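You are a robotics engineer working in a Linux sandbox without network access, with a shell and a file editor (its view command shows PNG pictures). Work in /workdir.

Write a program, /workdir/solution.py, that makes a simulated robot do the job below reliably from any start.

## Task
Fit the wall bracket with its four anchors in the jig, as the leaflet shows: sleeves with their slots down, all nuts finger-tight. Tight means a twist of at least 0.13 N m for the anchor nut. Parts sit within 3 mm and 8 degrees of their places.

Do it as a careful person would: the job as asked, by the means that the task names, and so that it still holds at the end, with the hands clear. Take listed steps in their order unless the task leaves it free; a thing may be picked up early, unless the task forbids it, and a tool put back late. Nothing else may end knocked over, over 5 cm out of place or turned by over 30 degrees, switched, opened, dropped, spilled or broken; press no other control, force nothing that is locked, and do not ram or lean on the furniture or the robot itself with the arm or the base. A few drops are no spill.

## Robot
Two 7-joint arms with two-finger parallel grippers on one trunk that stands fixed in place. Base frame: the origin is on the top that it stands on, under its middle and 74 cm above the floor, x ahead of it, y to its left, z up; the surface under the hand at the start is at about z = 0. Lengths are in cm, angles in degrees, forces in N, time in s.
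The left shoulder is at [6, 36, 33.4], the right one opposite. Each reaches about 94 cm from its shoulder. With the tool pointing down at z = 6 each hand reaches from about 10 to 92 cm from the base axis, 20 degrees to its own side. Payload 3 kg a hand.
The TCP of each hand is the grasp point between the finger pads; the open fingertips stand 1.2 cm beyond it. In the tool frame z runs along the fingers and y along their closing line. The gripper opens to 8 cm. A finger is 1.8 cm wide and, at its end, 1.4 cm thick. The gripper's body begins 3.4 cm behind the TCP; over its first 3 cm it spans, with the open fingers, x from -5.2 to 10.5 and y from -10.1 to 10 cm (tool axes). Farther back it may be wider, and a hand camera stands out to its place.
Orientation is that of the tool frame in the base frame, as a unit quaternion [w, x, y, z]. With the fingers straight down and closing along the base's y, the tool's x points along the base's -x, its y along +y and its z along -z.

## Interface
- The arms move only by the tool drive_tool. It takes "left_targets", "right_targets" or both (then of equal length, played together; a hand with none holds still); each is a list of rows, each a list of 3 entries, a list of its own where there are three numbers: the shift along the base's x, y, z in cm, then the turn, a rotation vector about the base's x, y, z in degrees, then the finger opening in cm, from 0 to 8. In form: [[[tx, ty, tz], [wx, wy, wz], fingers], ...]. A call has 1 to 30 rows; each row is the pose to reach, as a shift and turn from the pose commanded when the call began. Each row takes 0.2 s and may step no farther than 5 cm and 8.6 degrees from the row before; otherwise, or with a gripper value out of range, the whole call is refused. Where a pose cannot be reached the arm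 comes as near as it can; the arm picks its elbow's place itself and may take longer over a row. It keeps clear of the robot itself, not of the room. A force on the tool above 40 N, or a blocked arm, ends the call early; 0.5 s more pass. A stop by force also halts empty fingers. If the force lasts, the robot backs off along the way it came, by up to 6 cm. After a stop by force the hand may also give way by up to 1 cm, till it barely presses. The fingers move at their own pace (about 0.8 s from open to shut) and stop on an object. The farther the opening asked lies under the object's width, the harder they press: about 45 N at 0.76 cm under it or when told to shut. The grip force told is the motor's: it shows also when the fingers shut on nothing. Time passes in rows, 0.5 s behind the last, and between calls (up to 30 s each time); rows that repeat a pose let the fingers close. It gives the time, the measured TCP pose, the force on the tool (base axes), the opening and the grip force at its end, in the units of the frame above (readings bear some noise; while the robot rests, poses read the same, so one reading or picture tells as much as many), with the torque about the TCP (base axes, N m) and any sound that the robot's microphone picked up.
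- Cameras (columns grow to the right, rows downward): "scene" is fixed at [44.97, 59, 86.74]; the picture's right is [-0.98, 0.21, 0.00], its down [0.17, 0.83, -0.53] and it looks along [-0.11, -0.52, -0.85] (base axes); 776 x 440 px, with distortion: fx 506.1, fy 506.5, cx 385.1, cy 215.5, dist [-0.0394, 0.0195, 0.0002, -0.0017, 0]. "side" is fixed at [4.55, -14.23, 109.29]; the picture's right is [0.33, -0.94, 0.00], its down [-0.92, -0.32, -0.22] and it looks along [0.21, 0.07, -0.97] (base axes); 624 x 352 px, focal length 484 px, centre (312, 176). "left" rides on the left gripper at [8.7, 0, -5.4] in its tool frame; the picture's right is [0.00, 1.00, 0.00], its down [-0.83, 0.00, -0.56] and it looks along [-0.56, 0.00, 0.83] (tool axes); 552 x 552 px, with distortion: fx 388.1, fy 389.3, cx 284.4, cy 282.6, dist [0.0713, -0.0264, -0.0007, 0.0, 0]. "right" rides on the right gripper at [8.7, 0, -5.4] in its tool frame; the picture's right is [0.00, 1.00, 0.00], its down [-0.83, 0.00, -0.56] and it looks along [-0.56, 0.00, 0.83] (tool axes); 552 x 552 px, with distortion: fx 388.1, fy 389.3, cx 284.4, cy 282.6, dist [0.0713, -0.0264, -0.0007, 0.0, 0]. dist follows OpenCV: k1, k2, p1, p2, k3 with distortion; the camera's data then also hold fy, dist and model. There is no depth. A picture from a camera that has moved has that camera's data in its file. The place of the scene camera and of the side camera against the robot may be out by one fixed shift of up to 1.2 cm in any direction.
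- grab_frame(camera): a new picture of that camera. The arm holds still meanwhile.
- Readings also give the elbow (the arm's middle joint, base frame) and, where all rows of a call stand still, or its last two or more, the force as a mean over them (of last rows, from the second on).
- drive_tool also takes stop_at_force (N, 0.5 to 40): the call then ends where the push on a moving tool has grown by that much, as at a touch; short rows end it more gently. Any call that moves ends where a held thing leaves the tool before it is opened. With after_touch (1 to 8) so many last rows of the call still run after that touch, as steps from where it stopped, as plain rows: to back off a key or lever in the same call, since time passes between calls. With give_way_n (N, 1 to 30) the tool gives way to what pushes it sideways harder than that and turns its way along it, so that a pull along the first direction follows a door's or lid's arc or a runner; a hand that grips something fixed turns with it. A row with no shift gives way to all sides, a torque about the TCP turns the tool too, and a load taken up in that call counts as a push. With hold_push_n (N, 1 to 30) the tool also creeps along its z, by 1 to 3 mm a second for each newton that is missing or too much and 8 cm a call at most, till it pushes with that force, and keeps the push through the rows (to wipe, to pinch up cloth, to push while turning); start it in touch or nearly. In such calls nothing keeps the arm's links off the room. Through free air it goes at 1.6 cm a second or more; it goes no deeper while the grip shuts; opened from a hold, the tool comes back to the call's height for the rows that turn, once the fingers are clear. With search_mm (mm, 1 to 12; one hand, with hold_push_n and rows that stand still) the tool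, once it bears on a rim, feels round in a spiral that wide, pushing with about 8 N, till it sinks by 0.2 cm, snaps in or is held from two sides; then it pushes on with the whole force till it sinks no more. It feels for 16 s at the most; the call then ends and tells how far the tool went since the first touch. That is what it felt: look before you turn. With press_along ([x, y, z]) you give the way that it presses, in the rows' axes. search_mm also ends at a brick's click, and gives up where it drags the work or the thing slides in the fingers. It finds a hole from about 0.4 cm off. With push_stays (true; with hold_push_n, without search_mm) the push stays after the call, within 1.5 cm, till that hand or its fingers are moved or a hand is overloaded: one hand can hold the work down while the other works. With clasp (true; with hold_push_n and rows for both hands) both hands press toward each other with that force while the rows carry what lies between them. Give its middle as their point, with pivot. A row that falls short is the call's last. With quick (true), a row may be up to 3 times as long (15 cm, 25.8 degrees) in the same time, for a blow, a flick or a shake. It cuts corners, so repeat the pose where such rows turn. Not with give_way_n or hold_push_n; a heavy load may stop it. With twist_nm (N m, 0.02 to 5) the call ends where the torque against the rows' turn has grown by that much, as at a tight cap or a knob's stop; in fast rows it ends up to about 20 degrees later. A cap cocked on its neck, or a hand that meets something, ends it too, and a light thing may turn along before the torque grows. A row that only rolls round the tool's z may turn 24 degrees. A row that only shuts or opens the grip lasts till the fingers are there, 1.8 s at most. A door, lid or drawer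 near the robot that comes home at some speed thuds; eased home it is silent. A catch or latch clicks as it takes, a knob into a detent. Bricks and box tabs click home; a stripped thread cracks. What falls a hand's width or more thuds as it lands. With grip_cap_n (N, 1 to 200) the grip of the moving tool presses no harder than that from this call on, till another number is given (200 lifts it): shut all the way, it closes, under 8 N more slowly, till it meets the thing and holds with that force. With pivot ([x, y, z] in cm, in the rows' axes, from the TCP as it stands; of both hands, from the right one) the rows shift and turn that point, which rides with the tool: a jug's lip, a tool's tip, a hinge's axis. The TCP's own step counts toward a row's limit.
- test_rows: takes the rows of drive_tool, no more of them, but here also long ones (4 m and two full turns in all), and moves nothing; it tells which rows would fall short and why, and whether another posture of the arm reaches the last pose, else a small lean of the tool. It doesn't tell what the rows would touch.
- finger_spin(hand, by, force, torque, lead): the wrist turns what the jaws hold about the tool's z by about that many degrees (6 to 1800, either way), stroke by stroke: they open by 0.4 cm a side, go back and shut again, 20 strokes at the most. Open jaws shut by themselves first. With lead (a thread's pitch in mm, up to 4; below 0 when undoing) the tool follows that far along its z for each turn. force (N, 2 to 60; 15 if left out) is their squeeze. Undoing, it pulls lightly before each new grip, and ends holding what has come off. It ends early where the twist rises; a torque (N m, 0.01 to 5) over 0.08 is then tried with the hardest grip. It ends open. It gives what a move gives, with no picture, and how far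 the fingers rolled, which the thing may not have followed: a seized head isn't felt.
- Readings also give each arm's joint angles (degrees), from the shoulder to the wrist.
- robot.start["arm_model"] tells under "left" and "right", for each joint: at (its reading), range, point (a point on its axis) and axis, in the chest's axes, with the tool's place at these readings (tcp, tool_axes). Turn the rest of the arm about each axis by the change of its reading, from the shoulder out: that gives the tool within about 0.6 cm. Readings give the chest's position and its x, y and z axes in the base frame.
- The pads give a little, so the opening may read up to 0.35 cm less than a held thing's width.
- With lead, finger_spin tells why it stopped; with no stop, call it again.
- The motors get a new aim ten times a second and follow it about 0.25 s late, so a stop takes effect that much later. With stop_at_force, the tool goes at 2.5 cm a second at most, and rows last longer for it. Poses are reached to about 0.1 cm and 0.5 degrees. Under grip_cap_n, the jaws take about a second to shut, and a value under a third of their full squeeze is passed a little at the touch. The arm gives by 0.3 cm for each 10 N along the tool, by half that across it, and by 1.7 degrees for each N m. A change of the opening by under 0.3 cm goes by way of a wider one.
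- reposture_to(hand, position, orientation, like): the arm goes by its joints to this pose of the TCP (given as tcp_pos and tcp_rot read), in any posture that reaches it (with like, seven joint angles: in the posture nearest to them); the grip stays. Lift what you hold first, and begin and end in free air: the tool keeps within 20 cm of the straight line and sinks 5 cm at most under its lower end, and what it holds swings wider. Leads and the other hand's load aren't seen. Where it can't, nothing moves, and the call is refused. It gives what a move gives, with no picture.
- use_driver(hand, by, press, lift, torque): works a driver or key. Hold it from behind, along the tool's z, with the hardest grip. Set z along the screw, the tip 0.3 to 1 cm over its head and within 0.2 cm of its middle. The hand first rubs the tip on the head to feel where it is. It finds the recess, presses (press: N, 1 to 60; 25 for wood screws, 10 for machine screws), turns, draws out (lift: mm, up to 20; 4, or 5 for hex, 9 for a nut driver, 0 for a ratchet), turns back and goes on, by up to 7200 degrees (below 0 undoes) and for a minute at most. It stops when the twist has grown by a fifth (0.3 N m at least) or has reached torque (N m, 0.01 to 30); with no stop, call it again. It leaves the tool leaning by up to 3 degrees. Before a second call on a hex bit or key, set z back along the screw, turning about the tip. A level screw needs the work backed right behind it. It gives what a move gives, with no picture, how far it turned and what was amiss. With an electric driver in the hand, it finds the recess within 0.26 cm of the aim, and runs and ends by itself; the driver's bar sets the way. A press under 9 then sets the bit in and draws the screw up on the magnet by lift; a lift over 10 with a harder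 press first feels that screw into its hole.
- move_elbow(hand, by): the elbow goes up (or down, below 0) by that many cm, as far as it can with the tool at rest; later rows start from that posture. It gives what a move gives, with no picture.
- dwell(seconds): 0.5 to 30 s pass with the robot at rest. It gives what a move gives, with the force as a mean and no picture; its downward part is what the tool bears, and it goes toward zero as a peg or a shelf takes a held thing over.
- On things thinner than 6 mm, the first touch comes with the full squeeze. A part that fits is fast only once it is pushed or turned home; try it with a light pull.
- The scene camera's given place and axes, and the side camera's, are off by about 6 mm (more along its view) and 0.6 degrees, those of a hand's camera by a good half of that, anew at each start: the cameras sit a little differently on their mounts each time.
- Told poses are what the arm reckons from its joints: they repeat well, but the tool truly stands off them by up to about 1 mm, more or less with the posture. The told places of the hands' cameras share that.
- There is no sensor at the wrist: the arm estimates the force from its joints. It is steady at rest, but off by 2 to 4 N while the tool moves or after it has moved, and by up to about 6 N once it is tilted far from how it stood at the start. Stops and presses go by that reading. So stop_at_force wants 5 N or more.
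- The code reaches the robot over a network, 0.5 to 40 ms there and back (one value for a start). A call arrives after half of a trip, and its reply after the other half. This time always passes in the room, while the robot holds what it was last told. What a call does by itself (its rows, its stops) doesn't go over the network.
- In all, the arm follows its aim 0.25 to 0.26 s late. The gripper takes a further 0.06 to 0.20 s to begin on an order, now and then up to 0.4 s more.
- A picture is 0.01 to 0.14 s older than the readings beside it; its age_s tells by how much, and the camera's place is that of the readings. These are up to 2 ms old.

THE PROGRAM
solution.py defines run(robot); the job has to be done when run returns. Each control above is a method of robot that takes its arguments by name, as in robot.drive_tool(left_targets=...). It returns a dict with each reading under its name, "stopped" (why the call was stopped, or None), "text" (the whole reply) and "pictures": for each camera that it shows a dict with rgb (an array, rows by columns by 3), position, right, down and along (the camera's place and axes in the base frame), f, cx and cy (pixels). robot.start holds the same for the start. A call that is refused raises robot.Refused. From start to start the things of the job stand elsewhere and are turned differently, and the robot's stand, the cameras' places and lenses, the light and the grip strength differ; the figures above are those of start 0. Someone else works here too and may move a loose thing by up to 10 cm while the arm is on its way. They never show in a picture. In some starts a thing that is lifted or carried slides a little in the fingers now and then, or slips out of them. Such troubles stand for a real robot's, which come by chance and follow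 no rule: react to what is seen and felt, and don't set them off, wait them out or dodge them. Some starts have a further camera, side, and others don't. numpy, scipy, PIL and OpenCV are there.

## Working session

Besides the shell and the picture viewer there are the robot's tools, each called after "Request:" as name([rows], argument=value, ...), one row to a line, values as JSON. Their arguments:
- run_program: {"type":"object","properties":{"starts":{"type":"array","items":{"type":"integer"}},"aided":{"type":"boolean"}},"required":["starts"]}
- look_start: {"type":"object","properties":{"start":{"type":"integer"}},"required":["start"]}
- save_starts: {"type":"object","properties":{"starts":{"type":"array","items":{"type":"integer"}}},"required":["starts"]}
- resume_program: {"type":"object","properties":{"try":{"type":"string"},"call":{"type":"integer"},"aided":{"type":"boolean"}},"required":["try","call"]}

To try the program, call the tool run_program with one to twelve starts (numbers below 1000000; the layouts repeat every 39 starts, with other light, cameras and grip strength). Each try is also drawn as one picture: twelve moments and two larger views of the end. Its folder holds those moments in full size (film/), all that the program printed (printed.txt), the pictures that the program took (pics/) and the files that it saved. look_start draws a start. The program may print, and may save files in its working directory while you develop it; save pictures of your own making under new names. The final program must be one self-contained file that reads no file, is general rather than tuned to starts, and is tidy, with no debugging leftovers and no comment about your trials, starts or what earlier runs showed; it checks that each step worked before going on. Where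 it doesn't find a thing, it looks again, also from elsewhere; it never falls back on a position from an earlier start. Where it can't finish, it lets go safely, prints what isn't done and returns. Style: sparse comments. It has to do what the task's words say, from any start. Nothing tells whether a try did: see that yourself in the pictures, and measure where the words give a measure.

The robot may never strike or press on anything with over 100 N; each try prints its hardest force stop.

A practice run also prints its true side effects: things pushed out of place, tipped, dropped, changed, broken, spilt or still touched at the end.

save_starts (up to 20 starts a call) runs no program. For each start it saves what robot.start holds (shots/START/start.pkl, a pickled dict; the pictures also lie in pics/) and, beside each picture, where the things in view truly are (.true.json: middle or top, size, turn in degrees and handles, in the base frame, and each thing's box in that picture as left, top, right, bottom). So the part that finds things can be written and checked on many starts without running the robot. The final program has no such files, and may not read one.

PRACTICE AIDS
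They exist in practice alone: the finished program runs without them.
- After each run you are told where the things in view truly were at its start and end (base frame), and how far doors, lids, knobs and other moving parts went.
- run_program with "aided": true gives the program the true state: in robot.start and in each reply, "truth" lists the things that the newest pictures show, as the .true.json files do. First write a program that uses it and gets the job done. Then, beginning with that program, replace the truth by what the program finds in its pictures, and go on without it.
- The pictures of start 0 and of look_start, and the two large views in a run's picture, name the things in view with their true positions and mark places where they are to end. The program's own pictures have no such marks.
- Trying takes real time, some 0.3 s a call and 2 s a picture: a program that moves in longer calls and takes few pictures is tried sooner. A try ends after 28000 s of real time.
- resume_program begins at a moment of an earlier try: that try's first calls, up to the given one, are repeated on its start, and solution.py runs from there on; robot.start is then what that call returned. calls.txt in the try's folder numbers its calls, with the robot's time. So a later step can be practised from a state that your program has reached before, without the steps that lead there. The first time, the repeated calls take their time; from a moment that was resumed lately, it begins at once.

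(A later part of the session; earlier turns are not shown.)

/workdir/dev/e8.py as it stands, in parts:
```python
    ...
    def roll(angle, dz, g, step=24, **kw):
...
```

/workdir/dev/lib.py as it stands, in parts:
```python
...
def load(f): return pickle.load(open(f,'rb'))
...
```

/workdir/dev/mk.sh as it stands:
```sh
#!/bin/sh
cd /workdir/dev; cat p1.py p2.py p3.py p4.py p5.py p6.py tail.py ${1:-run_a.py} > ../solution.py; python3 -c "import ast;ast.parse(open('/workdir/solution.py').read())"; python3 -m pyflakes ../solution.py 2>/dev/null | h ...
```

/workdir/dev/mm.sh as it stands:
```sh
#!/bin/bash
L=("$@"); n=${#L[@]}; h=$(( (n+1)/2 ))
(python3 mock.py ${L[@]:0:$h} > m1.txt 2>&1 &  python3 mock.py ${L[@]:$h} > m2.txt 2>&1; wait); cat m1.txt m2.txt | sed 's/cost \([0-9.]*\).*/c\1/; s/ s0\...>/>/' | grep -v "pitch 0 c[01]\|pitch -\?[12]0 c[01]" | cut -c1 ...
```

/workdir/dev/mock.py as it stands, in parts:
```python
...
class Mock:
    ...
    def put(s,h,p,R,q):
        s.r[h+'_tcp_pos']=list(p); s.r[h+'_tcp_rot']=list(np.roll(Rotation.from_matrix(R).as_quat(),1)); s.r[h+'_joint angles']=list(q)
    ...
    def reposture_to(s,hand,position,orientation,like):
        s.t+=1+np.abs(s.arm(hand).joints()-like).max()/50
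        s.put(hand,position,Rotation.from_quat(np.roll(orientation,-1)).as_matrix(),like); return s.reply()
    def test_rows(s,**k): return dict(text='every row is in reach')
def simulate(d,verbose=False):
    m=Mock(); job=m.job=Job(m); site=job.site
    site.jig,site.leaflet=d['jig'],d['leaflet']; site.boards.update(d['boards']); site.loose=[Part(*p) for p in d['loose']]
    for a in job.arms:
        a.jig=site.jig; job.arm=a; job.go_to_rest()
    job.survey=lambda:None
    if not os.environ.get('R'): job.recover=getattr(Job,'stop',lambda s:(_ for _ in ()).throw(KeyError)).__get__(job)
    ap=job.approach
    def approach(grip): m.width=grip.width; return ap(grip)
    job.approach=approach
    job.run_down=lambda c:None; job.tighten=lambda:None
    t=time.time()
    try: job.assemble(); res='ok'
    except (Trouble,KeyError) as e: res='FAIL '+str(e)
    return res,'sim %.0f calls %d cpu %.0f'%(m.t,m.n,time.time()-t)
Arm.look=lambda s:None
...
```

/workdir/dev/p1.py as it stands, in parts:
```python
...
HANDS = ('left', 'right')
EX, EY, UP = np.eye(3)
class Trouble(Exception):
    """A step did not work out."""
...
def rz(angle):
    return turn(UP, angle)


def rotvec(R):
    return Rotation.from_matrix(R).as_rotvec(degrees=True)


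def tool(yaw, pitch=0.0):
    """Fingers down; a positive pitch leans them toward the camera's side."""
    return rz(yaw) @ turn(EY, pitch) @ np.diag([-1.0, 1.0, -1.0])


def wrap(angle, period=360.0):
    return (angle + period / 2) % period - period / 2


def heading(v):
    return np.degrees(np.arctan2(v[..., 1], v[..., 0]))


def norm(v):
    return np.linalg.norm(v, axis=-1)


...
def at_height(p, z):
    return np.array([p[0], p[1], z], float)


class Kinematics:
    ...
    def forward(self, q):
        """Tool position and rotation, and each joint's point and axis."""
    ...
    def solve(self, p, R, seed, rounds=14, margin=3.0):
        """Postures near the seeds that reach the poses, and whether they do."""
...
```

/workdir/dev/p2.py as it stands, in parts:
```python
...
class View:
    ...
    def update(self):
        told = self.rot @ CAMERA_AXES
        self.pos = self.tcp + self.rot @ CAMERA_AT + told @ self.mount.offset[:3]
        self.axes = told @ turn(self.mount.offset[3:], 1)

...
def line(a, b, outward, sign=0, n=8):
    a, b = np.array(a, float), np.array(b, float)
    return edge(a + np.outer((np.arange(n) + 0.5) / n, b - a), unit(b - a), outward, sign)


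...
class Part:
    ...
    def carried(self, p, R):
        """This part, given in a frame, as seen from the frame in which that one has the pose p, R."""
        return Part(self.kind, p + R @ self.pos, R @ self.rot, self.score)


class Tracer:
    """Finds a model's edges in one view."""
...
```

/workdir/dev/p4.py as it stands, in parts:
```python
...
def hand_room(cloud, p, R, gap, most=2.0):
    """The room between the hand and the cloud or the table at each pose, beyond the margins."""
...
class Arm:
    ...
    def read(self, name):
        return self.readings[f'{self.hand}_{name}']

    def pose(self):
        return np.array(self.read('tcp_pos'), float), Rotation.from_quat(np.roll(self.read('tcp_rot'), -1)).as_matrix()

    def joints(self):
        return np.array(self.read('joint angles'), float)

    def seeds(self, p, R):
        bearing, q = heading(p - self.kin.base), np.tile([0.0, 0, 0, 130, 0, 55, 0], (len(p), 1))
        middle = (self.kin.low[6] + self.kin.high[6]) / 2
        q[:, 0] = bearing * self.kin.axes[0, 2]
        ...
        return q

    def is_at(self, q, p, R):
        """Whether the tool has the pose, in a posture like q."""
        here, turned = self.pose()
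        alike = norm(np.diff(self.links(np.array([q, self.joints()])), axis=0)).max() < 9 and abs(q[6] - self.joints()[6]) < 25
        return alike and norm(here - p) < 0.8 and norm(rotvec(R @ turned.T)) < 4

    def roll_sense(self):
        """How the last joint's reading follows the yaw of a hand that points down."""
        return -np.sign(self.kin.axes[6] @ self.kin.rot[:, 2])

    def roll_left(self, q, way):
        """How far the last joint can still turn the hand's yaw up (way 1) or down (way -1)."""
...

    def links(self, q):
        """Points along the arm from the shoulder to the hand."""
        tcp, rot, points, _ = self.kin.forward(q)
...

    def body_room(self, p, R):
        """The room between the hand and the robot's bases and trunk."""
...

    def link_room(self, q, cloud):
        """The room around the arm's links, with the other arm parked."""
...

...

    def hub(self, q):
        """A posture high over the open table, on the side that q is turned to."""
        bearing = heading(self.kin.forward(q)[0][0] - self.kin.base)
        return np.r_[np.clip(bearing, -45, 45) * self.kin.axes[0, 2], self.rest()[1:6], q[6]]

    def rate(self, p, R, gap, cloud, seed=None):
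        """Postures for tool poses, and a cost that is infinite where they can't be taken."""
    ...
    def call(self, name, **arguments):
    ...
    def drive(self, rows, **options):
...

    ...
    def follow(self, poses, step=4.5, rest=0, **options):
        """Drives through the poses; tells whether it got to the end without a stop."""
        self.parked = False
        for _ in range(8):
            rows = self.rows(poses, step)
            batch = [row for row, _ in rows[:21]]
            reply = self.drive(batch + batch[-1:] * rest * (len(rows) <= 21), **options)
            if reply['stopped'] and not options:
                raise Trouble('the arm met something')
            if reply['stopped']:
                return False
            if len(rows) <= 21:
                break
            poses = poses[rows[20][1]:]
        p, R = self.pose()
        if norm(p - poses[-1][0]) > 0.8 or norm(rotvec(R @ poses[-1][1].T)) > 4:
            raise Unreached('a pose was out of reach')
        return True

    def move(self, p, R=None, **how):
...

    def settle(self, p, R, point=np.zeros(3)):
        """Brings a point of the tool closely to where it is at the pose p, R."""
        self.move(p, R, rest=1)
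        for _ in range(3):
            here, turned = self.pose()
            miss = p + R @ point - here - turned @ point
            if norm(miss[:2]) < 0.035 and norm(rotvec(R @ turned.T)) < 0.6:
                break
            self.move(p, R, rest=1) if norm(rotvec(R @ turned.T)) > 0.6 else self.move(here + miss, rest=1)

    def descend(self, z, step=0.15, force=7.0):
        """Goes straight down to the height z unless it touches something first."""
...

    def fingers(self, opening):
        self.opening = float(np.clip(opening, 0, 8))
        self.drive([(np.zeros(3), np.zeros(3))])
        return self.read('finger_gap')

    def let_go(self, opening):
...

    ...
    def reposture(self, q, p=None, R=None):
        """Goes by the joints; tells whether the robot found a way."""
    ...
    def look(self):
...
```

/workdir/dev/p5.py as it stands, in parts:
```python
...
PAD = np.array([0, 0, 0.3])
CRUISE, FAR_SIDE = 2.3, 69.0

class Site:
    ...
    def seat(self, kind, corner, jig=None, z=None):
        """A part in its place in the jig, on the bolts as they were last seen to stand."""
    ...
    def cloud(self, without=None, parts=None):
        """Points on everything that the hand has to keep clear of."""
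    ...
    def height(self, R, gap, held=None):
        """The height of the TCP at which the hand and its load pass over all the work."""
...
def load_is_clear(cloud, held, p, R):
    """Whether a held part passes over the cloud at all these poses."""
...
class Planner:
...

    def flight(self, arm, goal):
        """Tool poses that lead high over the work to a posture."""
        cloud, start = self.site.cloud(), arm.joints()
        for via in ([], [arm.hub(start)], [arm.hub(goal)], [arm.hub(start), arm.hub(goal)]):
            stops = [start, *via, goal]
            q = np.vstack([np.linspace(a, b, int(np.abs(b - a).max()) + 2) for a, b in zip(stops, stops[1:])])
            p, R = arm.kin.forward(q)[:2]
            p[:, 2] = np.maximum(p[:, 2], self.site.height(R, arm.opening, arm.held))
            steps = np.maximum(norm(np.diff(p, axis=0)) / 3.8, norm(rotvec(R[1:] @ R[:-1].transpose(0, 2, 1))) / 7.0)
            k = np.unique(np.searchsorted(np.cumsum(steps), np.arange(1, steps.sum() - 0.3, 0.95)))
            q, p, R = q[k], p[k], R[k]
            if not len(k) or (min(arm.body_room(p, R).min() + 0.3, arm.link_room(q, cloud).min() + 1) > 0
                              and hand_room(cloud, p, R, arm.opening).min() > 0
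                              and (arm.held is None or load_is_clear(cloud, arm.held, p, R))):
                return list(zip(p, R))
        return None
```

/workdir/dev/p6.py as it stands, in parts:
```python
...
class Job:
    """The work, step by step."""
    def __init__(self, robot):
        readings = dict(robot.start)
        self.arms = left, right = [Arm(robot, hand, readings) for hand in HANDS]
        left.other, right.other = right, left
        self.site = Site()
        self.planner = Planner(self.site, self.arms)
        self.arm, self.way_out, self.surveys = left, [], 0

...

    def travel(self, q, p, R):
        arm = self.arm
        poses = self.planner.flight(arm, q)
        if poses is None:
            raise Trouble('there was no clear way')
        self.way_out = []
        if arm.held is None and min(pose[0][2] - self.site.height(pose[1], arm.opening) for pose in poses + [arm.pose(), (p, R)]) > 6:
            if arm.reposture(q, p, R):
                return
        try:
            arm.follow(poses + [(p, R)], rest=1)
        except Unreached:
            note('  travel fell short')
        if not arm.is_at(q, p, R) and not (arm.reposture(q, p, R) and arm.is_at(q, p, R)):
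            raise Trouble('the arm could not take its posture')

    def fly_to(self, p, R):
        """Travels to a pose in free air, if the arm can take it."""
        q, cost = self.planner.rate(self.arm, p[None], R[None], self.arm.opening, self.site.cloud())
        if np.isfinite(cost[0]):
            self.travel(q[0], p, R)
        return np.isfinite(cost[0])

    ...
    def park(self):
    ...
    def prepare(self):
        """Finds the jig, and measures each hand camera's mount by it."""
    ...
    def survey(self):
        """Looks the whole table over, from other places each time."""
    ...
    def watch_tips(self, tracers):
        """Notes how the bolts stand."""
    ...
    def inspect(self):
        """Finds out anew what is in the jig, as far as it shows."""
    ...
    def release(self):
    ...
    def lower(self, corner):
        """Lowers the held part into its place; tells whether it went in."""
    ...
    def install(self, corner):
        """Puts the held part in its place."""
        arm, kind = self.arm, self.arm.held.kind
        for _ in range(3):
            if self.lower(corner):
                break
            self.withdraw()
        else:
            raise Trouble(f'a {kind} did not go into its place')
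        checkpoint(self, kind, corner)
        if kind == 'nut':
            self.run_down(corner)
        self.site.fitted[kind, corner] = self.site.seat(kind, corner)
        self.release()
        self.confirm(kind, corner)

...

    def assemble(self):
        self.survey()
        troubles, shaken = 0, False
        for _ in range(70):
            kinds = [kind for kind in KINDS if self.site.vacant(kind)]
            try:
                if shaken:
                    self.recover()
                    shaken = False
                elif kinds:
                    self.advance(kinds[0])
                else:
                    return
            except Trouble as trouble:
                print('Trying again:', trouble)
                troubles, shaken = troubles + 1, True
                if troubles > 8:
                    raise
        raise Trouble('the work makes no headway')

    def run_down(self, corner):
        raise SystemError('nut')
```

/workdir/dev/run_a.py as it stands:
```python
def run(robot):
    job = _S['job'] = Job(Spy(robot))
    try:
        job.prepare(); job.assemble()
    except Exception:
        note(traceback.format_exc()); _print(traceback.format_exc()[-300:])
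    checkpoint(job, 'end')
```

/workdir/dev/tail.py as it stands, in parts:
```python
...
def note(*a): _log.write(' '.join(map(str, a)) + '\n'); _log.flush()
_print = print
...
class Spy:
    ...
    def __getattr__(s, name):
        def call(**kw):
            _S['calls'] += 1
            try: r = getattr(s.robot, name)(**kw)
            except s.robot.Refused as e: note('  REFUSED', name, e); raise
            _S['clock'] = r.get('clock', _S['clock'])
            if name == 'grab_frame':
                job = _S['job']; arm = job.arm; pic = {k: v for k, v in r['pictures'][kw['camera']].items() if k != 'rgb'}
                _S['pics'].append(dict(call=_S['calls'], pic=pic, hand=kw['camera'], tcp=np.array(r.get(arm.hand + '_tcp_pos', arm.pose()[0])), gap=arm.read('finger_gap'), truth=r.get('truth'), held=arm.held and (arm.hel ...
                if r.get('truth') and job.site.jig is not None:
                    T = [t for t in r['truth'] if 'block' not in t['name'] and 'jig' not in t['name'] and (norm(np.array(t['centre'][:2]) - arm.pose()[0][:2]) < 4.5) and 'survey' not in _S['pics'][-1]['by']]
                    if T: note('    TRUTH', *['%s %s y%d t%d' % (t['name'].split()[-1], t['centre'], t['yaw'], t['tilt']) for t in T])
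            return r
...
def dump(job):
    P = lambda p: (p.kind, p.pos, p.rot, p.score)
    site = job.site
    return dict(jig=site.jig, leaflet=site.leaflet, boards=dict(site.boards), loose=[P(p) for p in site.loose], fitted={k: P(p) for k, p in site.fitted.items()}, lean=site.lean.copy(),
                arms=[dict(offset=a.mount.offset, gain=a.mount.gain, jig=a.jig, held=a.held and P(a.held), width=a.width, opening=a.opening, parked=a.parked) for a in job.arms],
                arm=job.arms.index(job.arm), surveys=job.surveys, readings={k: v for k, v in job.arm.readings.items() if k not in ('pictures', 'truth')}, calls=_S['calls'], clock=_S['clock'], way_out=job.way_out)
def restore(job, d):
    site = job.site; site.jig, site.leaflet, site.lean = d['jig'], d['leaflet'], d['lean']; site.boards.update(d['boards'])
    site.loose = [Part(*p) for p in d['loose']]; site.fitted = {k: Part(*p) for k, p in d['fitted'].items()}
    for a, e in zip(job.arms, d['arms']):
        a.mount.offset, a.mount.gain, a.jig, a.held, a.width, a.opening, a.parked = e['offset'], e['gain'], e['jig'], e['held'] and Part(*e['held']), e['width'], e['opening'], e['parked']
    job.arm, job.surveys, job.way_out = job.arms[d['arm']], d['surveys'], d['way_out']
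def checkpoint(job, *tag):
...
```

```bash
cd /workdir/dev; python3 - <<'E'
import re
s=open('p4.py').read()
s=s.replace('''    def is_at(self, q, p, R):
        """Whether the tool has the pose, in a posture like q."""
        here, turned = self.pose()
        alike = norm(np.diff(self.links(np.array([q, self.joints()])), axis=0)).max() < 9 and abs(q[6] - self.joints()[6]) < 25
        return alike and norm(here - p) < 0.8 and norm(rotvec(R @ turned.T)) < 4
''','''    def is_at(self, p, R):
        here, turned = self.pose()
        return norm(here - p) < 0.8 and norm(rotvec(R @ turned.T)) < 4

    def straighten(self, q):
        """Brings the elbow back up where it has swung out from the posture q."""
        if norm(np.diff(self.links(np.array([q, self.joints()])), axis=0)).max() > 7:
            try:
                self.call('move_elbow', hand=self.hand, by=25.0)
            except self.robot.Refused:
                pass
''')
s=s.replace('''        p, R = self.pose()
        if norm(p - poses[-1][0]) > 0.8 or norm(rotvec(R @ poses[-1][1].T)) > 4:
            raise''','''        if not self.is_at(*poses[-1]):
            raise''')
s=s.replace('''    def fingers(self, opening):''','''    def roll(self, angle, axis, shift, step=24.0, **options):
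        """Turns the tool about an upright axis while it shifts; gives the angle turned and whether it was stopped."""
        (p, R), before = self.pose(), self.joints()[6]
        shares = np.linspace(0, 1, int(np.ceil(abs(angle) / step)) + 1)[1:]
        rows = [((rz(angle * k) - np.eye(3)) @ (p - axis) + shift * k, angle * k * UP) for k in shares]
        stopped = self.drive(rows + rows[-1:], quick=True, **options)['stopped']
        rough = (self.joints()[6] - before) * self.roll_sense()
        return rough + wrap(heading(self.pose()[1][:, 1]) - heading(R[:, 1]) - rough), bool(stopped)

    def fingers(self, opening):''')
open('p4.py','w').write(s)
s=open('p6.py').read()
s=s.replace('''        if not arm.is_at(q, p, R) and not (arm.reposture(q, p, R) and arm.is_at(q, p, R)):
            raise Trouble('the arm could not take its posture')
''','''        arm.straighten(q)
        if not arm.is_at(p, R) or abs(arm.joints()[6] - q[6]) > 120:
            arm.move(arm.pose()[0] + 5 * UP)
            if not (arm.reposture(q, p + 5 * UP, R) and arm.move(p, R)):
                raise Trouble('the arm could not take its posture')
''')
s=s.replace('''        for _ in range(3):
            if self.lower(corner):
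                break''','''        for _ in range(5):
            if self.lower(corner) and (kind != 'nut' or self.start_nut()):
                break''')
s=s.replace('''        checkpoint(self, kind, corner)
        if kind == 'nut':
            self.run_down(corner)
        self.site.fitted[kind, corner] = self.site.seat(kind, corner)
        self.release()
''','''        checkpoint(self, kind, corner)
        self.site.fitted[kind, corner] = self.site.seat(kind, corner)
        if kind == 'nut':
            self.run_down(corner)
        self.release()
''')
s=s[:s.index('    def run_down(self, corner):')]
s+='''    # Nuts

    def start_nut(self):
        """Turns the held nut on the bolt's end; tells whether the thread took it."""
        arm = self.arm
        self.axis, height = arm.held.carried(*arm.pose()).pos, arm.pose()[0][2]
        angle = min(290, arm.roll_left(arm.joints(), -1) - 10)
        self.turned = -arm.roll(-angle, self.axis, -LEAD * angle / 360 * UP)[0]
        note('  started', angle, self.turned, 'sank', round(height - arm.pose()[0][2], 3), 'of', round(LEAD * angle / 360, 3), arm.read('wrist_torque'))
        arm.look()
        return height - arm.pose()[0][2] > 0.5 * LEAD * angle / 360

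    def regrip(self):
        """Winds the hand back round the nut."""
        arm = self.arm
        arm.let_go(arm.width + 0.75)
        angle = min(300, (arm.roll_left(arm.joints(), 1) - 10) // 60 * 60)
        p = arm.pose()[0]
        if angle > 0:
            arm.roll(angle, p, at_height(self.axis - p, 0))
        if not 1.6 < arm.fingers(0) < 2.4:
            raise Trouble('a nut is no longer on its bolt')

    def run_down(self, corner):
        arm = self.arm
        while self.turned < 2700:
            self.regrip()
            slow = self.turned > 1750
            angle = min(arm.roll_left(arm.joints(), -1) - 10, EXP['step'] * 28 if slow else min(290, 1850 - self.turned))
            did, stopped = arm.roll(-angle, arm.pose()[0], -LEAD * angle / 360 * UP, EXP['step'] if slow else 24, twist_nm=EXP['snug'] if slow else 0.12)
            self.turned -= did
            note('  stroke', round(angle), round(did), stopped, 'sum', round(self.turned), arm.pose()[0], arm.read('wrist_torque'), arm.read('ft_force'), arm.read('finger_gap'))
            if stopped or slow:
                arm.look()
            if stopped and self.turned > 1750:
                break
        self.tops[corner] = self.axis, arm.pose()

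    def tighten(self):
        for corner in (0, 3, 1, 2):
            checkpoint(self, 'tighten', corner)
            arm = self.arm
            axis, (p, R) = self.tops[corner]
            p = at_height(self.site.seat('nut', corner, arm.jig).pos, p[2])
            R = np.array([tool(heading(R[:, 1]) - 90 + a) for a in range(0, 360, 60)])
            q, cost = self.planner.rate(arm, np.tile(p, (6, 1)), R, 2.9, self.site.cloud())
            k = np.argmin(cost + 9 * (arm.roll_left(q, -1) < 130))
            arm.opening = 2.9
            self.travel(q[k], at_height(p, self.site.height(R[k], 2.9)), R[k])
            self.watch_tips([Tracer(arm.look())])
            p = at_height(self.site.seat('nut', corner, arm.jig).pos, p[2])
            arm.settle(p + 1.3 * UP, R[k])
            arm.descend(p[2], 0.3)
            arm.fingers(0)
            note('  before', arm.read('wrist_torque'))
            did, stopped = arm.roll(-100, arm.pose()[0], np.zeros(3), 3.5, twist_nm=EXP['tight'])
            note('  tight', corner, round(did), stopped, arm.read('wrist_torque'), arm.read('ft_force'), arm.read('finger_gap'))
            arm.look()
            self.release()
        self.inspect()
        self.park()
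'''
s=s.replace("self.arm, self.way_out, self.surveys = left, [], 0","self.arm, self.way_out, self.surveys, self.tops = left, [], 0, {}")
open('p6.py','w').write(s)
s=open('p5.py').read()
s=s.replace("CRUISE, FAR_SIDE = 2.3, 69.0","CRUISE, FAR_SIDE, LEAD = 2.3, 69.0, 0.175")
open('p5.py','w').write(s)
s=open('tail.py').read()
s=s.replace("(norm(np.array(t['centre'][:2]) - arm.pose()[0][:2]) < 4.5)","(norm(np.array(t['centre'][:2]) - arm.pose()[0][:2]) < 4.5 or 'bracket' in t['name'] and t['centre'][2] > 9)")
s=s.replace("way_out=job.way_out)","way_out=job.way_out, tops=dict(job.tops))").replace("    job.arm, job.surveys,","    job.tops = d.get('tops', {})\n    job.arm, job.surveys,")
open('tail.py','w').write(s)
open('run_a.py','w').write('''EXP = {}
def run(robot):
    job = _S['job'] = Job(Spy(robot))
    h = int(robot.start['pictures']['scene']['rgb'].sum())
    EXP.update(step=(4, 8)[h % 2], snug=(0.04, 0.07, 0.1)[h // 2 % 3], tight=(0.18, 0.25)[h // 6 % 2]); note('EXP', EXP)
    try:
        job.prepare(); job.assemble(); job.tighten()
    except Exception:
        note(traceback.format_exc()); _print(traceback.format_exc()[-200:])
    checkpoint(job, 'end')
''')
open('run_r.py','w').write('''EXP = dict(step=6, snug=0.06, tight=0.2)
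def run(robot):
    d = pickle.load(open('/workdir/runs/TRY/record.pkl', 'rb'))['states'][STATE][1]
    start = dict(d['readings']); start.update({k: v for k, v in robot.start.items() if k.startswith(HANDS)}); robot.start = start
    job = _S['job'] = Job(Spy(robot)); restore(job, d); _S['calls'] = d['calls']
    try:
        job.assemble(False); job.tighten()
    except Exception:
        note(traceback.format_exc()); _print(traceback.format_exc()[-300:])
    checkpoint(job, 'end')
''')
s=open('p6.py').read()
s=s.replace('''    def assemble(self):
        self.survey()
''','''    def assemble(self, fresh=True):
        if fresh:
            self.survey()
''')
open('p6.py','w').write(s)
E
cat > mkr.sh <<'E'
#!/bin/sh
# usage: mkr.sh try state [runfile]
cd /workdir/dev; sed "s/TRY/$1/; s/STATE/$2/" ${3:-run_r.py} > /tmp/run_r.py; ./mk.sh /tmp/run_r.py
E
chmod +x mkr.sh; ./mkr.sh 012_start195 32
```

```text
(no output)
```

Request:
resume_program(try="012_start195", call=632, aided=true)

```text
start 195: the program ran to its end; ended at 1434 s after 393 calls; force stops 0; side effects: none; picture: runs/013_start195/film.png
truly, at the start (base frame, cm): wall bracket middle [43.4, -35.7, 2.3], turned -47.0 degrees; anchor bolt middle [20.5, 22.4, 5.9], turned -107.0 degrees; slotted sleeve middle [47.5, 2.9, 3.0], turned 60.0 degrees; anchor washer middle [28.5, -17.6, 2.1], turned -89.0 degrees; anchor bolt middle [18.7, 17.7, 5.9], turned -90.0 degrees; slotted sleeve middle [32.0, 40.9, 3.0], turned -64.0 degrees; anchor washer middle [28.6, -22.6, 2.1], turned -89.0 degrees; anchor bolt middle [16.9, 13.1, 5.9], turned -123.0 degrees; slotted sleeve middle [20.4, 30.8, 3.0], turned -80.0 degrees; anchor washer middle [28.7, -27.6, 2.1], turned -89.0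 degrees; anchor bolt middle [15.0, 8.4, 5.9], turned -78.0 degrees; slotted sleeve middle [47.3, 22.6, 3.0], turned 68.0 degrees; anchor washer middle [28.8, -32.6, 2.1], turned -89.0 degrees; anchor nut middle [21.3, -20.5, 1.7], turned 46.0 degrees; anchor nut middle [19.9, -6.9, 0.5], turned 48.0 degrees; anchor nut middle [36.7, -18.2, 0.5], turned -33.0 degrees
truly, at the end (base frame, cm): wall bracket middle [31.9, -2.0, 11.1], turned -89.0 degrees; anchor bolt middle [35.2, 3.2, 5.9], turned -150.0 degrees; slotted sleeve middle [35.2, 3.2, 5.8], turned -6.0 degrees; anchor washer middle [35.2, -7.3, 9.3], turned -69.0 degrees; anchor bolt middle [35.2, -7.2, 5.9], turned -149.0 degrees; slotted sleeve middle [28.8, 3.2, 5.8], turned -81.0 degrees; anchor washer middle [35.2, 3.3, 9.3], turned -116.0 degrees; anchor bolt middle [28.8, 3.2, 5.9], turned -151.0 degrees; slotted sleeve middle [28.8, -7.2, 5.8], turned -119.0 degrees; anchor washer middle [23.3, -30.1, 1.3], turned -57.0 degrees; anchor bolt middle [28.8, -7.2, 5.9], turned -90.0 degrees; slotted sleeve middle [35.3, -7.2, 5.8], turned 106.0 degrees; anchor washer middle [28.7, 3.2, 9.3], turned -18.0 degrees; anchor nut middle [46.0, -11.9, 0.5], turned 91.0 degrees; anchor nut middle [36.7, -18.2, 0.5], turned -33.0 degrees
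Trying again: a pose was out of reach
Trying again: no hand can get at a washer
Trying again: no hand can get at a washer
Trying again: a pose was out of reach
Trying again: no hand can get at a washer
Trying again: no hand can get at a washer
Trying again: no hand can get at a washer
Trying again: no hand can get at a washer
Trying again: no hand can get at a washer
(); _advance(self, kind); note('cpu', round(time.process_time() - t, 1))
                                                                ~~~~~~~~^^^^^^^^^^^^
  File "solution.py", line 1777, in advance
    raise Trouble(f'no hand can get at a {kind}')
<run_path>.Trouble: no hand can get at a washer
```

```bash
cd /workdir/runs/013_start195; grep -v "test every\|  tip\|seated? bolt\|seated? sleeve" log.txt | grep -v "grab_frame\|reposture_to [0-9]" | cut -c1-260 | head -90
```

```text
CHECKPOINT 0 advance washer call 632 clock 0
pick left <washer [ 28.76 -32.53   2.09] y0 t0 s0.78> yaw -64 pitch 0 cost 0.97 [71.63 40.67 -0.01 82.9   0.   56.44  7.63]
  call left drive_tool 914.3 [ 28.73 -32.55  16.93] 3.89 [-0.3, 0.6, -1.3] [ 33.3  56.8  55.7  80.4 -48.2  67.9  31. ] #633 726s 
  call left move_elbow 915.1 [ 28.75 -32.54  16.95] 3.89 [-0.2, 0.6, -1.4] [ 33.3  56.7  55.7  80.4 -48.1  67.8  31. ] #634 727s ['left hand out of reach, approached as far as the arm can: row 1']
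    TRUTH bracket [31.9, -2.0, 11.1] y-89 t0 washer [28.8, -32.6, 2.1] y-89 t0
  seen <washer [ 28.76 -32.61   2.08] y0 t0 s0.69> [ 0.   -0.08 -0.  ]
  call left drive_tool 917.1 [ 28.76 -32.57   6.12] 3.89 [0.5, 1.0, -0.1] [ 35.2  67.7  53.   78.3 -56.7  62.4  33.1] #637 729s 
    TRUTH bracket [31.9, -2.0, 11.1] y-89 t0 washer [28.8, -32.6, 2.1] y-89 t0
  seen <washer [ 28.79 -32.59   2.06] y1 t0 s0.69> [ 0.03 -0.06 -0.02]
  call left drive_tool 919.0 [ 28.75 -32.58   3.56] 3.89 [-0.5, 0.7, -0.4] [ 36.   69.7  51.3  77.6 -57.6  60.   33.3] #639 732s 
  call left drive_tool 920.5 [ 28.81 -32.58   3.  ] 3.89 [-0.6, 1.7, -1.1] [ 36.3  70.2  50.8  77.2 -57.7  59.5  33.7] #640 732s 
  call left drive_tool 921.5 [ 28.81 -32.58   2.99] 2.48 [-0.6, 1.5, -1.2] [ 36.3  70.2  50.8  77.2 -57.7  59.5  33.7] #641 733s 
  call left drive_tool 923.4 [ 28.8  -32.63  16.89] 2.48 [-0.7, 1.4, -1.1] [ 31.8  59.5  59.5  79.6 -52.1  70.   32.3] #642 735s 
  call left drive_tool 925.2 [ 23.89 -27.47  17.09] 2.48 [-0.2, 0.4, -0.9] [ 21.3  68.3  78.2  92.4 -69.5  84.   42.5] #643 736s ['left hand out of reach, approached as far as the arm can: row 3 (row 3: the arm would meet the other arm; short by 3.1 cm and 3.0
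  travel fell short
  call left move_elbow 926.3 [ 23.91 -27.46  17.09] 2.48 [0.4, 1.2, -0.7] [ 26.8  53.5  63.3  93.9 -53.4  72.   37.2] #644 738s ['left hand out of reach, approached as far as the arm can: row 1']
  call left drive_tool 927.1 [ 23.89 -27.41  17.36] 2.48 [0.2, 1.0, -0.4] [ 26.8  53.3  63.5  93.8 -53.2  72.3  37.2] #645 738s ['left hand out of reach, approached as far as the arm can: row 1 (row 1: the arm would meet the other arm; short by 2.3 cm and 0.0 
PRINT Trying again: a pose was out of reach
  call left drive_tool 928.0 [ 23.88 -27.42  17.35] 2.48 [0.2, 1.0, -0.6] [ 26.8  53.3  63.5  93.8 -53.2  72.3  37.2] #646 739s 
    TRUTH bracket [31.9, -2.0, 11.1] y-89 t0 washer [23.3, -30.1, 1.3] y-57 t180 washer [23.9, -27.3, 16.5] y-92 t6
  in fingers washer [-0.03  0.02 -0.04 -0.11  0.57 -0.  ] 0.66 grid [-0.1  0.   0.   0.   0.   0. ]
set aside washer [45.91 10.    1.29] pitch -1
  call left drive_tool 931.6 [45.88 10.   16.88] 2.45 [0.4, 0.1, -2.0] [-48.6  23.2  79.7 139.8 -36.   41.7  58.7] #648 744s 
  call left move_elbow 933.1 [45.86 10.   16.91] 2.45 [1.2, 1.2, -0.6] [-25.4   6.3  57.8 141.9  -9.8  34.7  40.3] #649 745s ['left hand out of reach, approached as far as the arm can: row 1']
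  call left drive_tool 934.5 [45.94  9.99  3.07] 2.45 [-0.2, 0.4, -0.1] [ -2.6  29.8  29.2 137.3 -43.   21.1  64.1] #650 747s 
  call left drive_tool 937.0 [45.92 10.03  1.27] 2.45 [0.1, 0.3, 0.6] [  0.   32.4  26.  136.  -45.5  19.5  66.1] #651 749s ["stopped in row 10 (left hand): the force on the tool changed by as much as was asked; the commanded pose now lies on the row's line, a
  call left drive_tool 937.9 [45.92 10.03  1.27] 3.24 [0.3, 0.3, 0.3] [  0.   32.4  26.1 136.  -45.5  19.5  66.1] #652 750s 
  call left drive_tool 940.0 [45.88 10.03 16.89] 3.24 [-0.5, 0.6, -0.5] [-20.2   5.6  52.7 141.9  -8.3  34.6  39.1] #653 751s 
  call left drive_tool 942.6 [34.83 -6.07 21.06] 3.24 [-0.4, 1.0, -1.3] [ -5.9  19.4  63.9 123.7 -19.2  61.4  14. ] #654 753s 
  call left move_elbow 943.6 [34.76 -6.1  21.07] 3.24 [-0.6, 0.6, -1.7] [ -1.8  16.9  59.4 123.8 -16.2  60.7  11.9] #655 754s ['left hand out of reach, approached as far as the arm can: row 1']
    TRUTH bracket [31.9, -2.0, 11.1] y-89 t0 bolt [35.2, -7.2, 5.9] y-149 t0 sleeve [35.3, -7.2, 5.8] y106 t0
  call left drive_tool 947.0 [36.55  0.06 20.98] 3.24 [-0.6, -0.3, -1.5] [ -4.6  -0.7  51.2 138.2  16.5  47.4  59.3] #657 757s 
    TRUTH bracket [31.9, -2.0, 11.1] y-89 t0 bolt [35.2, 3.2, 5.9] y-150 t0 sleeve [35.2, 3.2, 5.8] y-6 t0 washer [35.2, 3.3, 9.3] y-116 t0
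  call left drive_tool 951.9 [29.41 -4.75 20.88] 3.24 [0.3, 2.4, -1.3] [  7.1  -1.   55.1 138.5 -10.   46.9 -45.1] #659 761s 
  call left drive_tool 953.4 [28.38 -5.42 21.04] 3.24 [0.0, 1.2, -0.3] [  8.9  -1.1  55.8 138.4 -14.4  47.2 -60.7] #660 762s 
    TRUTH bracket [31.9, -2.0, 11.1] y-89 t0 sleeve [28.8, -7.2, 5.8] y-119 t0 bolt [28.8, -7.2, 5.9] y-90 t0
  seated? bracket 0 [-0.07 -0.01 -0.13] 0.47 0.1
  seated? washer 0 [-0.02 -0.05 -0.15] 0.64 0.1
  seated? washer 1 [ 0.21 -0.26  0.07] 0.31 0.1
  seated? washer 2 [-0.03  0.15 -0.  ] 0.32 0.0
  seated? washer 3 [-0.08 -0.27  0.02] 0.29 0.0
  call left drive_tool 958.7 [45.37 45.69 35.23] 3.24 [0.2, 0.2, -1.3] [-34.  -26.3  23.  140.5  -2.9  66.3 -22.7] #662 766s 
  call left drive_tool 961.8 [28.46 62.76 42.  ] 3.24 [-0.4, 1.0, -0.5] [-54.4 -38.4   3.4 141.2   2.3  77.2  -2.5] #663 768s 
survey [61.5   2.02  0.    0.  ] {'washers': array([ 25.97, -25.08,  -0.17, 181.36]), 'pegs': array([35.46, 23.44, -0.1 , -0.01]), 'rack': array([ 17.72,  15.37,  -0.04, -21.33])} <nut [19.87 -6.85  0.53] y46 t0 s0.80> <washer [ 28.42 -17.51   2.09] y0 t0 s0.8
CHECKPOINT 1 advance washer call 693 clock 989.9
pick left <washer [ 28.42 -17.51   2.09] y0 t0 s0.80> yaw -64 pitch 0 cost 1.54 [ 67.26  17.94  -0.   120.54   0.    41.52   3.27]
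  call left drive_tool 998.3 [47.55  1.09 24.97] 3.92 [-0.4, 0.9, -2.0] [  0.2   6.3  40.4 125.4  -5.6  50.    6.7] #694 812s 
  call left drive_tool 1000.6 [ 28.48 -17.51  16.93] 3.92 [-1.0, 0.4, -0.6] [ 21.8  26.   47.  119.4 -27.   45.4  21.4] #695 813s 
  call left move_elbow 1002.1 [ 28.49 -17.49  16.92] 3.92 [-1.0, 0.5, -1.3] [ 49.8  18.9  17.7 120.4  -8.3  41.9   8.8] #696 814s ['left hand out of reach, approached as far as the arm can: row 1']
    TRUTH bracket [31.9, -2.0, 11.1] y-89 t0 washer [28.5, -17.6, 2.1] y-89 t0
  seen <washer [ 28.43 -17.58   2.09] y0 t0 s0.66> [ 0.01 -0.07 -0.  ]
  call left drive_tool 1003.8 [ 28.42 -17.58   6.18] 3.92 [-0.1, 0.8, -0.3] [ 54.3  31.6  12.4 119.5 -12.7  30.1  11.9] #699 816s 
    TRUTH bracket [31.9, -2.0, 11.1] y-89 t0 washer [28.5, -17.6, 2.1] y-89 t0
  seen <washer [ 28.46 -17.57   2.07] y1 t0 s0.71> [ 0.04 -0.06 -0.02]
  call left drive_tool 1005.6 [ 28.46 -17.56   3.53] 3.92 [1.5, 1.4, 0.9] [ 55.   35.1  11.3 118.6 -13.9  27.6  12.7] #701 819s 
  call left drive_tool 1007.2 [ 28.46 -17.55   2.94] 3.92 [-0.1, 0.9, 0.2] [ 55.2  35.9  11.  118.3 -14.1  27.   12.8] #702 820s 
  call left drive_tool 1008.3 [ 28.46 -17.55   2.94] 2.48 [-0.2, 0.8, 0.3] [ 55.2  35.9  11.  118.3 -14.1  27.   12.8] #703 820s 
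  call left drive_tool 1010.3 [ 28.49 -17.6   16.93] 2.48 [-1.1, 0.5, -1.4] [ 51.   18.9  16.5 120.2  -7.8  42.    8.5] #704 823s 
  call left drive_tool 1011.9 [35.18 -7.17 16.98] 2.48 [-1.7, 0.5, -1.2] [ 44.4   9.9  11.5 132.8  -4.   37.6  14.5] #705 824s 
    TRUTH bracket [31.9, -2.0, 11.1] y-89 t0 washer [35.2, -7.2, 16.2] y-69 t1 bolt [35.2, -7.2, 5.9] y-149 t0 sleeve [35.3, -7.2, 5.8] y106 t0
  in fingers washer [-0.04  0.02 -0.01 -0.12  0.45 -0.  ] 0.69 grid [ 0.1  0.  -0.1  0.   2.   0. ]
  call left drive_tool 1012.8 [35.07 -7.08 16.93] 2.48 [-0.8, -0.2, -1.4] [ 44.2   9.5  11.7 133.6  -3.2  36.6  13.8] #707 826s 
  call left drive_tool 1014.0 [35.04 -7.06 12.11] 2.48 [0.0, 0.8, -0.2] [ 44.5  15.8  11.  133.9  -5.1  30.3  15.4] #708 827s 
  call left drive_tool 1015.0 [35.12 -7.09 12.02] 2.48 [-0.5, 1.1, -0.1] [ 44.5  16.   11.  133.7  -5.1  30.3  15.4] #709 828s 
  call left drive_tool 1017.1 [35.07 -7.16 10.99] 2.48 [0.5, -0.3, -1.6] [ 44.7  17.5  10.7 133.7  -5.8  28.9  15.9] #710 831s 
  lowered washer 1 short 0.06 off [-0.01 -0.08]
CHECKPOINT 2 washer 1 call 710 clock 1017.1
  call left drive_tool 1018.3 [35.08 -7.16 10.99] 3.28 [-0.3, 0.2, -1.3] [ 44.7  17.5  10.7 133.7  -5.8  28.9  15.9] #711 832s 
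  call left drive_tool 1019.6 [35.07 -7.08 16.94] 3.28 [-0.7, 0.5, -1.6] [ 43.4   9.6  12.3 133.5  -2.7  36.8  13.8] #712 833s 
    TRUTH bracket [31.9, -2.0, 11.1] y-89 t0 washer [35.2, -7.3, 9.3] y-69 t0 bolt [35.2, -7.2, 5.9] y-149 t0 sleeve [35.3, -7.2, 5.8] y106 t0
  seated? washer 1 [ 0.04 -0.11 -0.04] 0.65 0.0
cpu 1.0
CHECKPOINT 3 advance washer call 713 clock 1019.6
pick left <washer [45.85 10.05  0.19] y0 t0 s0.72> yaw -16 pitch 0 cost 1.26 [ 33.06   3.12  -0.   141.87   0.    35.02  17.07]
  call left drive_tool 1022.0 [45.91 10.05 17.1 ] 3.89 [0.0, 0.0, -0.4] [ 31.2   3.2   1.8 141.6   0.   35.3  16.8] #714 836s 
    TRUTH bracket [31.9, -2.0, 11.1] y-89 t0 washer [45.9, 10.1, 0.1] y-14 t0
  seen <washer [45.83 10.02  0.18] y0 t0 s0.80> [-0.02 -0.03 -0.01]
  call left drive_tool 1023.6 [45.77  9.97  4.57] 3.89 [-1.5, 0.3, -0.1] [ 34.1  22.1  -0.7 140.9   0.3  16.7  17.3] #717 838s 
    TRUTH bracket [31.9, -2.0, 11.1] y-89 t0 washer [45.9, 10.1, 0.1] y-14 t0
  seen <washer [45.83 10.04  0.12] y1 t0 s0.80> [-0.02 -0.01 -0.07]
  call left drive_tool 1025.5 [45.91 10.02  2.06] 3.89 [0.6, 1.1, 0.2] [ 33.2  26.5  -0.1 139.4   0.6  14.3  16.3] #719 841s 
  call left drive_tool 1027.0 [45.79 10.07  1.44] 3.89 [0.2, 2.4, -0.1] [ 33.6  27.4  -0.4 139.4   0.6  13.2  16.9] #720 842s 
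  call left drive_tool 1028.7 [45.81 10.05  1.27] 3.89 [-1.3, 2.7, 1.2] [ 33.6  27.8  -0.4 139.2   0.6  13.   16.8] #721 842s ["stopped in row 6 (left hand): the force on the tool changed by as much as was asked; the commanded pose now lies on the row's line, 
  call left drive_tool 1029.5 [45.81 10.06  1.35] 3.89 [-0.2, 1.5, -1.1] [ 33.6  27.6  -0.4 139.3   0.6  13.1  16.9] #722 843s 
  call left drive_tool 1030.4 [45.81 10.06  1.34] 2.45 [-0.3, 1.4, -0.9] [ 33.6  27.6  -0.4 139.3   0.6  13.1  16.9] #723 844s 
  call left drive_tool 1032.6 [45.79 10.07 17.09] 2.45 [-0.9, 1.4, -1.1] [ 33.4   3.1  -0.3 142.   -0.1  35.   17.4] #724 846s 
  call left drive_tool 1034.5 [28.77  3.06 17.08] 2.45 [0.4, 1.2, -1.0] [ 44.3  -8.2  11.6 155.9   2.6  32.   17.5] #725 848s 
    TRUTH bracket [31.9, -2.0, 11.1] y-89 t0 sleeve [28.8, 3.2, 5.8] y-81 t0 bolt [28.8, 3.2, 5.9] y-151 t0 washer [28.9, 3.0, 15.9] y-18 t0
  in fingers washer [-0.06  0.02 -0.04 -0.01  0.99 -0.  ] 0.8 grid [ 0.   0.  -0.1  0.   2.   0. ]
  call left drive_tool 1035.4 [28.54  3.29 17.05] 2.45 [0.0, 0.6, -1.7] [ 44.5  -8.8  11.5 156.7   3.4  31.4  16.9] #727 850s 
```

```bash
cd /workdir/dev; python3 - <<'E'
s=open('p4.py').read()
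a=s.index('    def straighten(self, q):'); b=s.index('    def roll_sense(self):')
s=s[:a]+'''    def nominal(self):
        """The posture for the tool's pose that has the elbow up."""
        p, R = (value[None] for value in self.pose())
        seed = self.seeds(p, R)
        seed[0, 6] = self.joints()[6] + wrap(seed[0, 6] - self.joints()[6])
        q, solved = self.kin.solve(p, R, seed, 24)
        return q[0] if solved[0] and abs(q[0, 2]) < 70 else self.joints()

'''+s[b:]
open('p4.py','w').write(s)
s=open('p5.py').read()
s=s[:s.index('    def flight(self, arm, goal):')]+'''    def line(self, arm, start, goal, cloud, sag=np.inf):
        """The tool's poses on the joints' straight way, lifted by sag at most to pass over the work; None where it isn't clear."""
        q = np.linspace(start, goal, int(np.abs(goal - start).max()) + 2)
        p, R = arm.kin.forward(q)[:2]
        lift = np.maximum(self.site.height(R, arm.opening, arm.held) - p[:, 2], 0)
        p[:, 2] += lift
        steps = np.maximum(norm(np.diff(p, axis=0)) / 3.8, norm(rotvec(R[1:] @ R[:-1].transpose(0, 2, 1))) / 7.0)
        k = np.unique(np.searchsorted(np.cumsum(steps), np.arange(1, steps.sum() - 0.3, 0.95)))
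        q, p, R = q[k], p[k], R[k]
        if not len(k) or (lift.max() <= sag and min(arm.body_room(p, R).min() + 0.3, arm.link_room(q, cloud).min() + 1) > 0
                          and hand_room(cloud, p, R, arm.opening).min() > 0
                          and (arm.held is None or load_is_clear(cloud, arm.held, p, R))):
            return list(zip(p, R))
        return None

    def flight(self, arm, goal):
        """Postures that lead high over the work to the goal, each with the tool's poses on the way to it."""
        cloud, start = self.site.cloud(), arm.nominal()
        for via in ([], [arm.hub(start)], [arm.hub(goal)], [arm.hub(start), arm.hub(goal)], [arm.hub(start, 0), arm.hub(goal, 0)]):
            stops = [start, *via, goal]
            legs = [(b, self.line(arm, a, b, cloud)) for a, b in zip(stops, stops[1:])]
            if all(poses is not None for _, poses in legs):
                return legs
        return None

    def swing(self, arm, goal):
        """The two ends of a move by the joints, raised by what the tool may sink on its way, or None."""
        q, cloud = np.array([arm.joints(), goal]), self.site.cloud()
        p, R = arm.kin.forward(q)[:2]
        p[:, 2] = np.maximum(p[:, 2], self.site.height(R, arm.opening, arm.held) + SINK)
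        q, cost = self.rate(arm, p, R, arm.opening, cloud, q)
        return (q, p, R) if np.isfinite(cost).all() and self.line(arm, *q, cloud, 0) is not None else None
'''
s=s.replace("CRUISE, FAR_SIDE, LEAD = 2.3, 69.0, 0.175","CRUISE, SINK, FAR_SIDE, LEAD = 2.3, 3.5, 69.0, 0.175")
open('p5.py','w').write(s)
s=open('p4.py').read()
s=s.replace('''    def hub(self, q):''','''    def hub(self, q, most=45):''').replace("np.clip(bearing, -45, 45)","np.clip(bearing, -most, most)")
open('p4.py','w').write(s)
s=open('p6.py').read()
a=s.index('    def travel(self, q, p, R):'); b=s.index('    def fly_to(self, p, R):')
s=s[:a]+'''    def swing(self, goal):
        """Goes over the goal by the joints, which keeps the elbow up; tells whether it did."""
        ends = self.planner.swing(self.arm, goal)
        if ends is None:
            return False
        q, p, R = ends
        if p[0, 2] > self.arm.pose()[0][2] + 1:
            self.arm.move(at_height(self.arm.pose()[0], p[0, 2]))
        return self.arm.reposture(q[1], p[1], R[1])

    def travel(self, q, p, R):
        arm = self.arm
        legs = self.planner.flight(arm, q)
        if legs is None:
            raise Trouble('there was no clear way')
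        self.way_out = []
        for goal, poses in legs:
            if np.abs(goal - arm.joints())[:6].max() < 25 or not self.swing(goal):
                arm.follow(poses + [(p, R) if goal is q else [value[0] for value in arm.kin.forward(goal)[:2]]], rest=1)
        if not arm.is_at(p, R):
            arm.move(p, R, rest=1)

'''+s[b:]
open('p6.py','w').write(s)
s=open('mock.py').read()
s=s.replace("s.put(hand,position,Rotation","s.R=getattr(s,'R',0)+1; s.put(hand,position,Rotation").replace("'sim %.0f calls %d cpu %.0f'%(m.t,m.n,time.time()-t)","'sim %.0f calls %d swings %d cpu %.0f'%(m.t,m.n,m.R,time.time()-t)")
s=s.replace("job.run_down=lambda c:None;","job.run_down=lambda c:None; job.start_nut=lambda:True;")
open('mock.py','w').write(s)
E
time ./mm.sh 3 10 14 19 20 32 33 36 37 | head -70
```

```text
===== 3
set aside nut [32.03  0.01  1.4 ] pitch 0
pick left <nut [30.92  6.28  0.66] y45 t17> yaw -125 pitch 0 c2.23
set aside nut [24.25  0.13  1.49] pitch -17
pick left <bolt [19.94 49.04  5.85] y0 t0> yaw 48 pitch 40 c2.94
pick left <bolt [20.72 44.15  5.88] y0 t0> yaw 24 pitch 40 c2.85
pick right <washer [16.14  2.57  2.12] y0 t0> yaw -112 pitch -10 c2.93
   MOCK unreachable [ 31.41 -12.75   9.47] [  28.53   -0.77   14.    165.87   -1.58   14.87 -209.  ]
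3 ok sim 438 calls 292 swings 36 cpu 17
===== 10
set aside sleeve [ 30.01 -10.04   5.2 ] pitch 0
set aside sleeve [ 38.01 -20.04   5.2 ] pitch 0
set aside nut [ 48.01 -18.04   1.39] pitch 0
pick right <nut [31.37  4.73  1.66] y19 t0> yaw 19 pitch 0 c2.39
set aside nut [ 50.01 -24.04   1.39] pitch 0
pick left <sleeve [37.38 41.5   0.79] y-8 t91> yaw -8 pitch 42 c1.27
10 ok sim 445 calls 316 swings 37 cpu 13
===== 14
set aside sleeve [28.02  0.01  5.2 ] pitch 0
pick right <nut [24.81 25.74  0.88] y-7 t90> yaw -187 pitch 0 c2.59
set aside nut [29.78 -9.57  1.72] pitch -12
pick left <bolt [25.26 52.69  5.83] y-0 t0> yaw 36 pitch 20 c2.13
pick left <sleeve [17.78 55.57  3.  ] y-0 t0> yaw 60 pitch 30 c2.14
pick left <sleeve [17.19 46.59  2.97] y-0 t0> yaw 72 pitch 48 c3.18
pick left <washer [ 22.49 -11.76   2.05] y0 t0> yaw -256 pitch 10 c2.06
pick right <nut [30.02 -9.99  1.13] y-60 t102> yaw -240 pitch 30 c1.45
set aside nut [ 30.27 -10.41   1.44] pitch -12
14 ok sim 465 calls 310 swings 38 cpu 16
===== 19
set aside sleeve [28.04  9.94  5.2 ] pitch 0
pick right <nut [ 32.85 -14.87   1.61] y28 t0> yaw -202 pitch 0 c3.17
set aside nut [ 50.05 -36.06   1.44] pitch 0
pick right <washer [ 24.02 -47.2    2.06] y0 t0> yaw -72 pitch 20 c3.57
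pick left <washer [ 23.68 -42.21   2.04] y0 t0> yaw -72 pitch -10 c3.89
pick left <washer [ 22.97 -32.23   2.07] y0 t0> yaw -112 pitch -20 c3.9
pick left <washer [ 23.33 -37.22   2.05] y0 t0> yaw -48 pitch 8 c5.14
set aside nut [20.07  1.98  1.65] pitch -20
set aside nut [20.07  1.94  1.57] pitch -10
   MOCK unreachable [ 25.5  -10.18  18.02] [164.   -61.71 -91.05 130.91 -68.46  71.12  94.18]
   MOCK unreachable [ 26.01 -11.28  17.95] [164.   -65.47 -90.77 128.89 -70.94  73.94 101.52]
   MOCK unreachable [ 26.44 -12.21  17.87] [164.   -67.94 -90.65 127.25 -72.61  75.72 107.56]
   MOCK unreachable [ 26.94 -13.28  17.75] [164.   -70.99 -90.33 125.38 -74.72  77.91 114.65]
   MOCK unreachable [ 27.44 -14.34  17.6 ] [164.   -67.07 -92.47 123.91 -71.96  74.26 119.  ]
   MOCK unreachable [ 27.86 -15.23  17.46] [164.   -57.15 -96.97 123.38 -64.16  65.83 119.  ]
   MOCK unreachable [ 28.35 -16.25  17.26] [ 164.    -49.19 -101.27  123.08  -56.74   59.2   119.  ]
   MOCK unreachable [ 28.83 -17.25  17.04] [ 164.    -43.61 -104.9   122.97  -50.54   54.6   119.  ]
   MOCK unreachable [ 28.83 -17.25  17.04] [ 164.    -43.22 -104.98  123.14  -50.12   54.31  119.  ]
   MOCK unreachable [ 28.83 -17.25  17.04] [ 164.    -43.19 -104.98  123.15  -50.1    54.29  119.  ]
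   MOCK unreachable [ 28.83 -17.25  14.72] [ 164.    -47.41 -106.53  122.96  -54.61   54.46  119.  ]
   MOCK unreachable [ 28.83 -17.25  12.39] [ 164.    -52.95 -107.43  122.13  -60.18   55.83  119.  ]
   MOCK unreachable [ 28.83 -17.25  12.39] [ 164.    -53.67 -107.15  121.89  -60.86   56.36  119.  ]
   MOCK unreachable [ 28.83 -17.25  12.25] [ 164.    -54.16 -107.14  121.78  -61.33   56.58  119.  ]
   MOCK unreachable [ 28.83 -17.25  12.11] [ 164.    -54.61 -107.13  121.69  -61.76   56.77  119.  ]
   MOCK unreachable [ 28.83 -17.25  11.97] [ 164.    -55.07 -107.12  121.6   -62.2    56.96  119.  ]
   MOCK unreachable [ 28.83 -17.25  11.83] [ 164.    -55.55 -107.11  121.51  -62.64   57.17  119.  ]
   MOCK unreachable [ 28.83 -17.25  11.69] [ 164.    -56.03 -107.08  121.41  -63.1    57.39  119.  ]
   MOCK unreachable [ 28.83 -17.25  11.55] [ 164.    -56.54 -107.05  121.3   -63.57   57.62  119.  ]
   MOCK unreachable [ 28.83 -17.25  11.54] [ 164.    -56.65 -107.01  121.27  -63.68   57.7   119.  ]
   MOCK unreachable [ 28.83 -17.25  11.54] [ 164.    -56.68 -107.01  121.26  -63.7    57.72  119.  ]
   MOCK unreachable [ 28.83 -17.25  11.54] [ 164.    -56.68 -107.    121.26  -63.7    57.72  119.  ]
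   MOCK unreachable [ 28.83 -17.25  14.22] [ 164.    -49.63 -106.4   122.44  -56.89   55.45  119.  ]
   MOCK unreachable [ 28.83 -17.25  16.89] [ 164.    -43.77 -105.    123.04  -50.74   54.5   119.  ]
   MOCK unreachable [ 28.83 -17.25  16.89] [ 164.    -43.47 -105.09  123.14  -50.41   54.3   119.  ]
19 ok sim 470 calls 316 swings 38 cpu 36
===== 20
pick left <sleeve [41.7  22.18  0.81] y11 t90> yaw 11 pitch 0 c4.69
set aside sleeve [47.99 47.91  1.34] pitch 0
pick left <sleeve [47.99 46.01  0.8 ] y90 t90> yaw 90 pitch 42 c0.89
set aside nut [ 49.97 -12.03   1.55] pitch -20
20 ok sim 429 calls 296 swings 38 cpu 10
real	1m32.123s
user	2m14.048s
sys	0m0.232s
```

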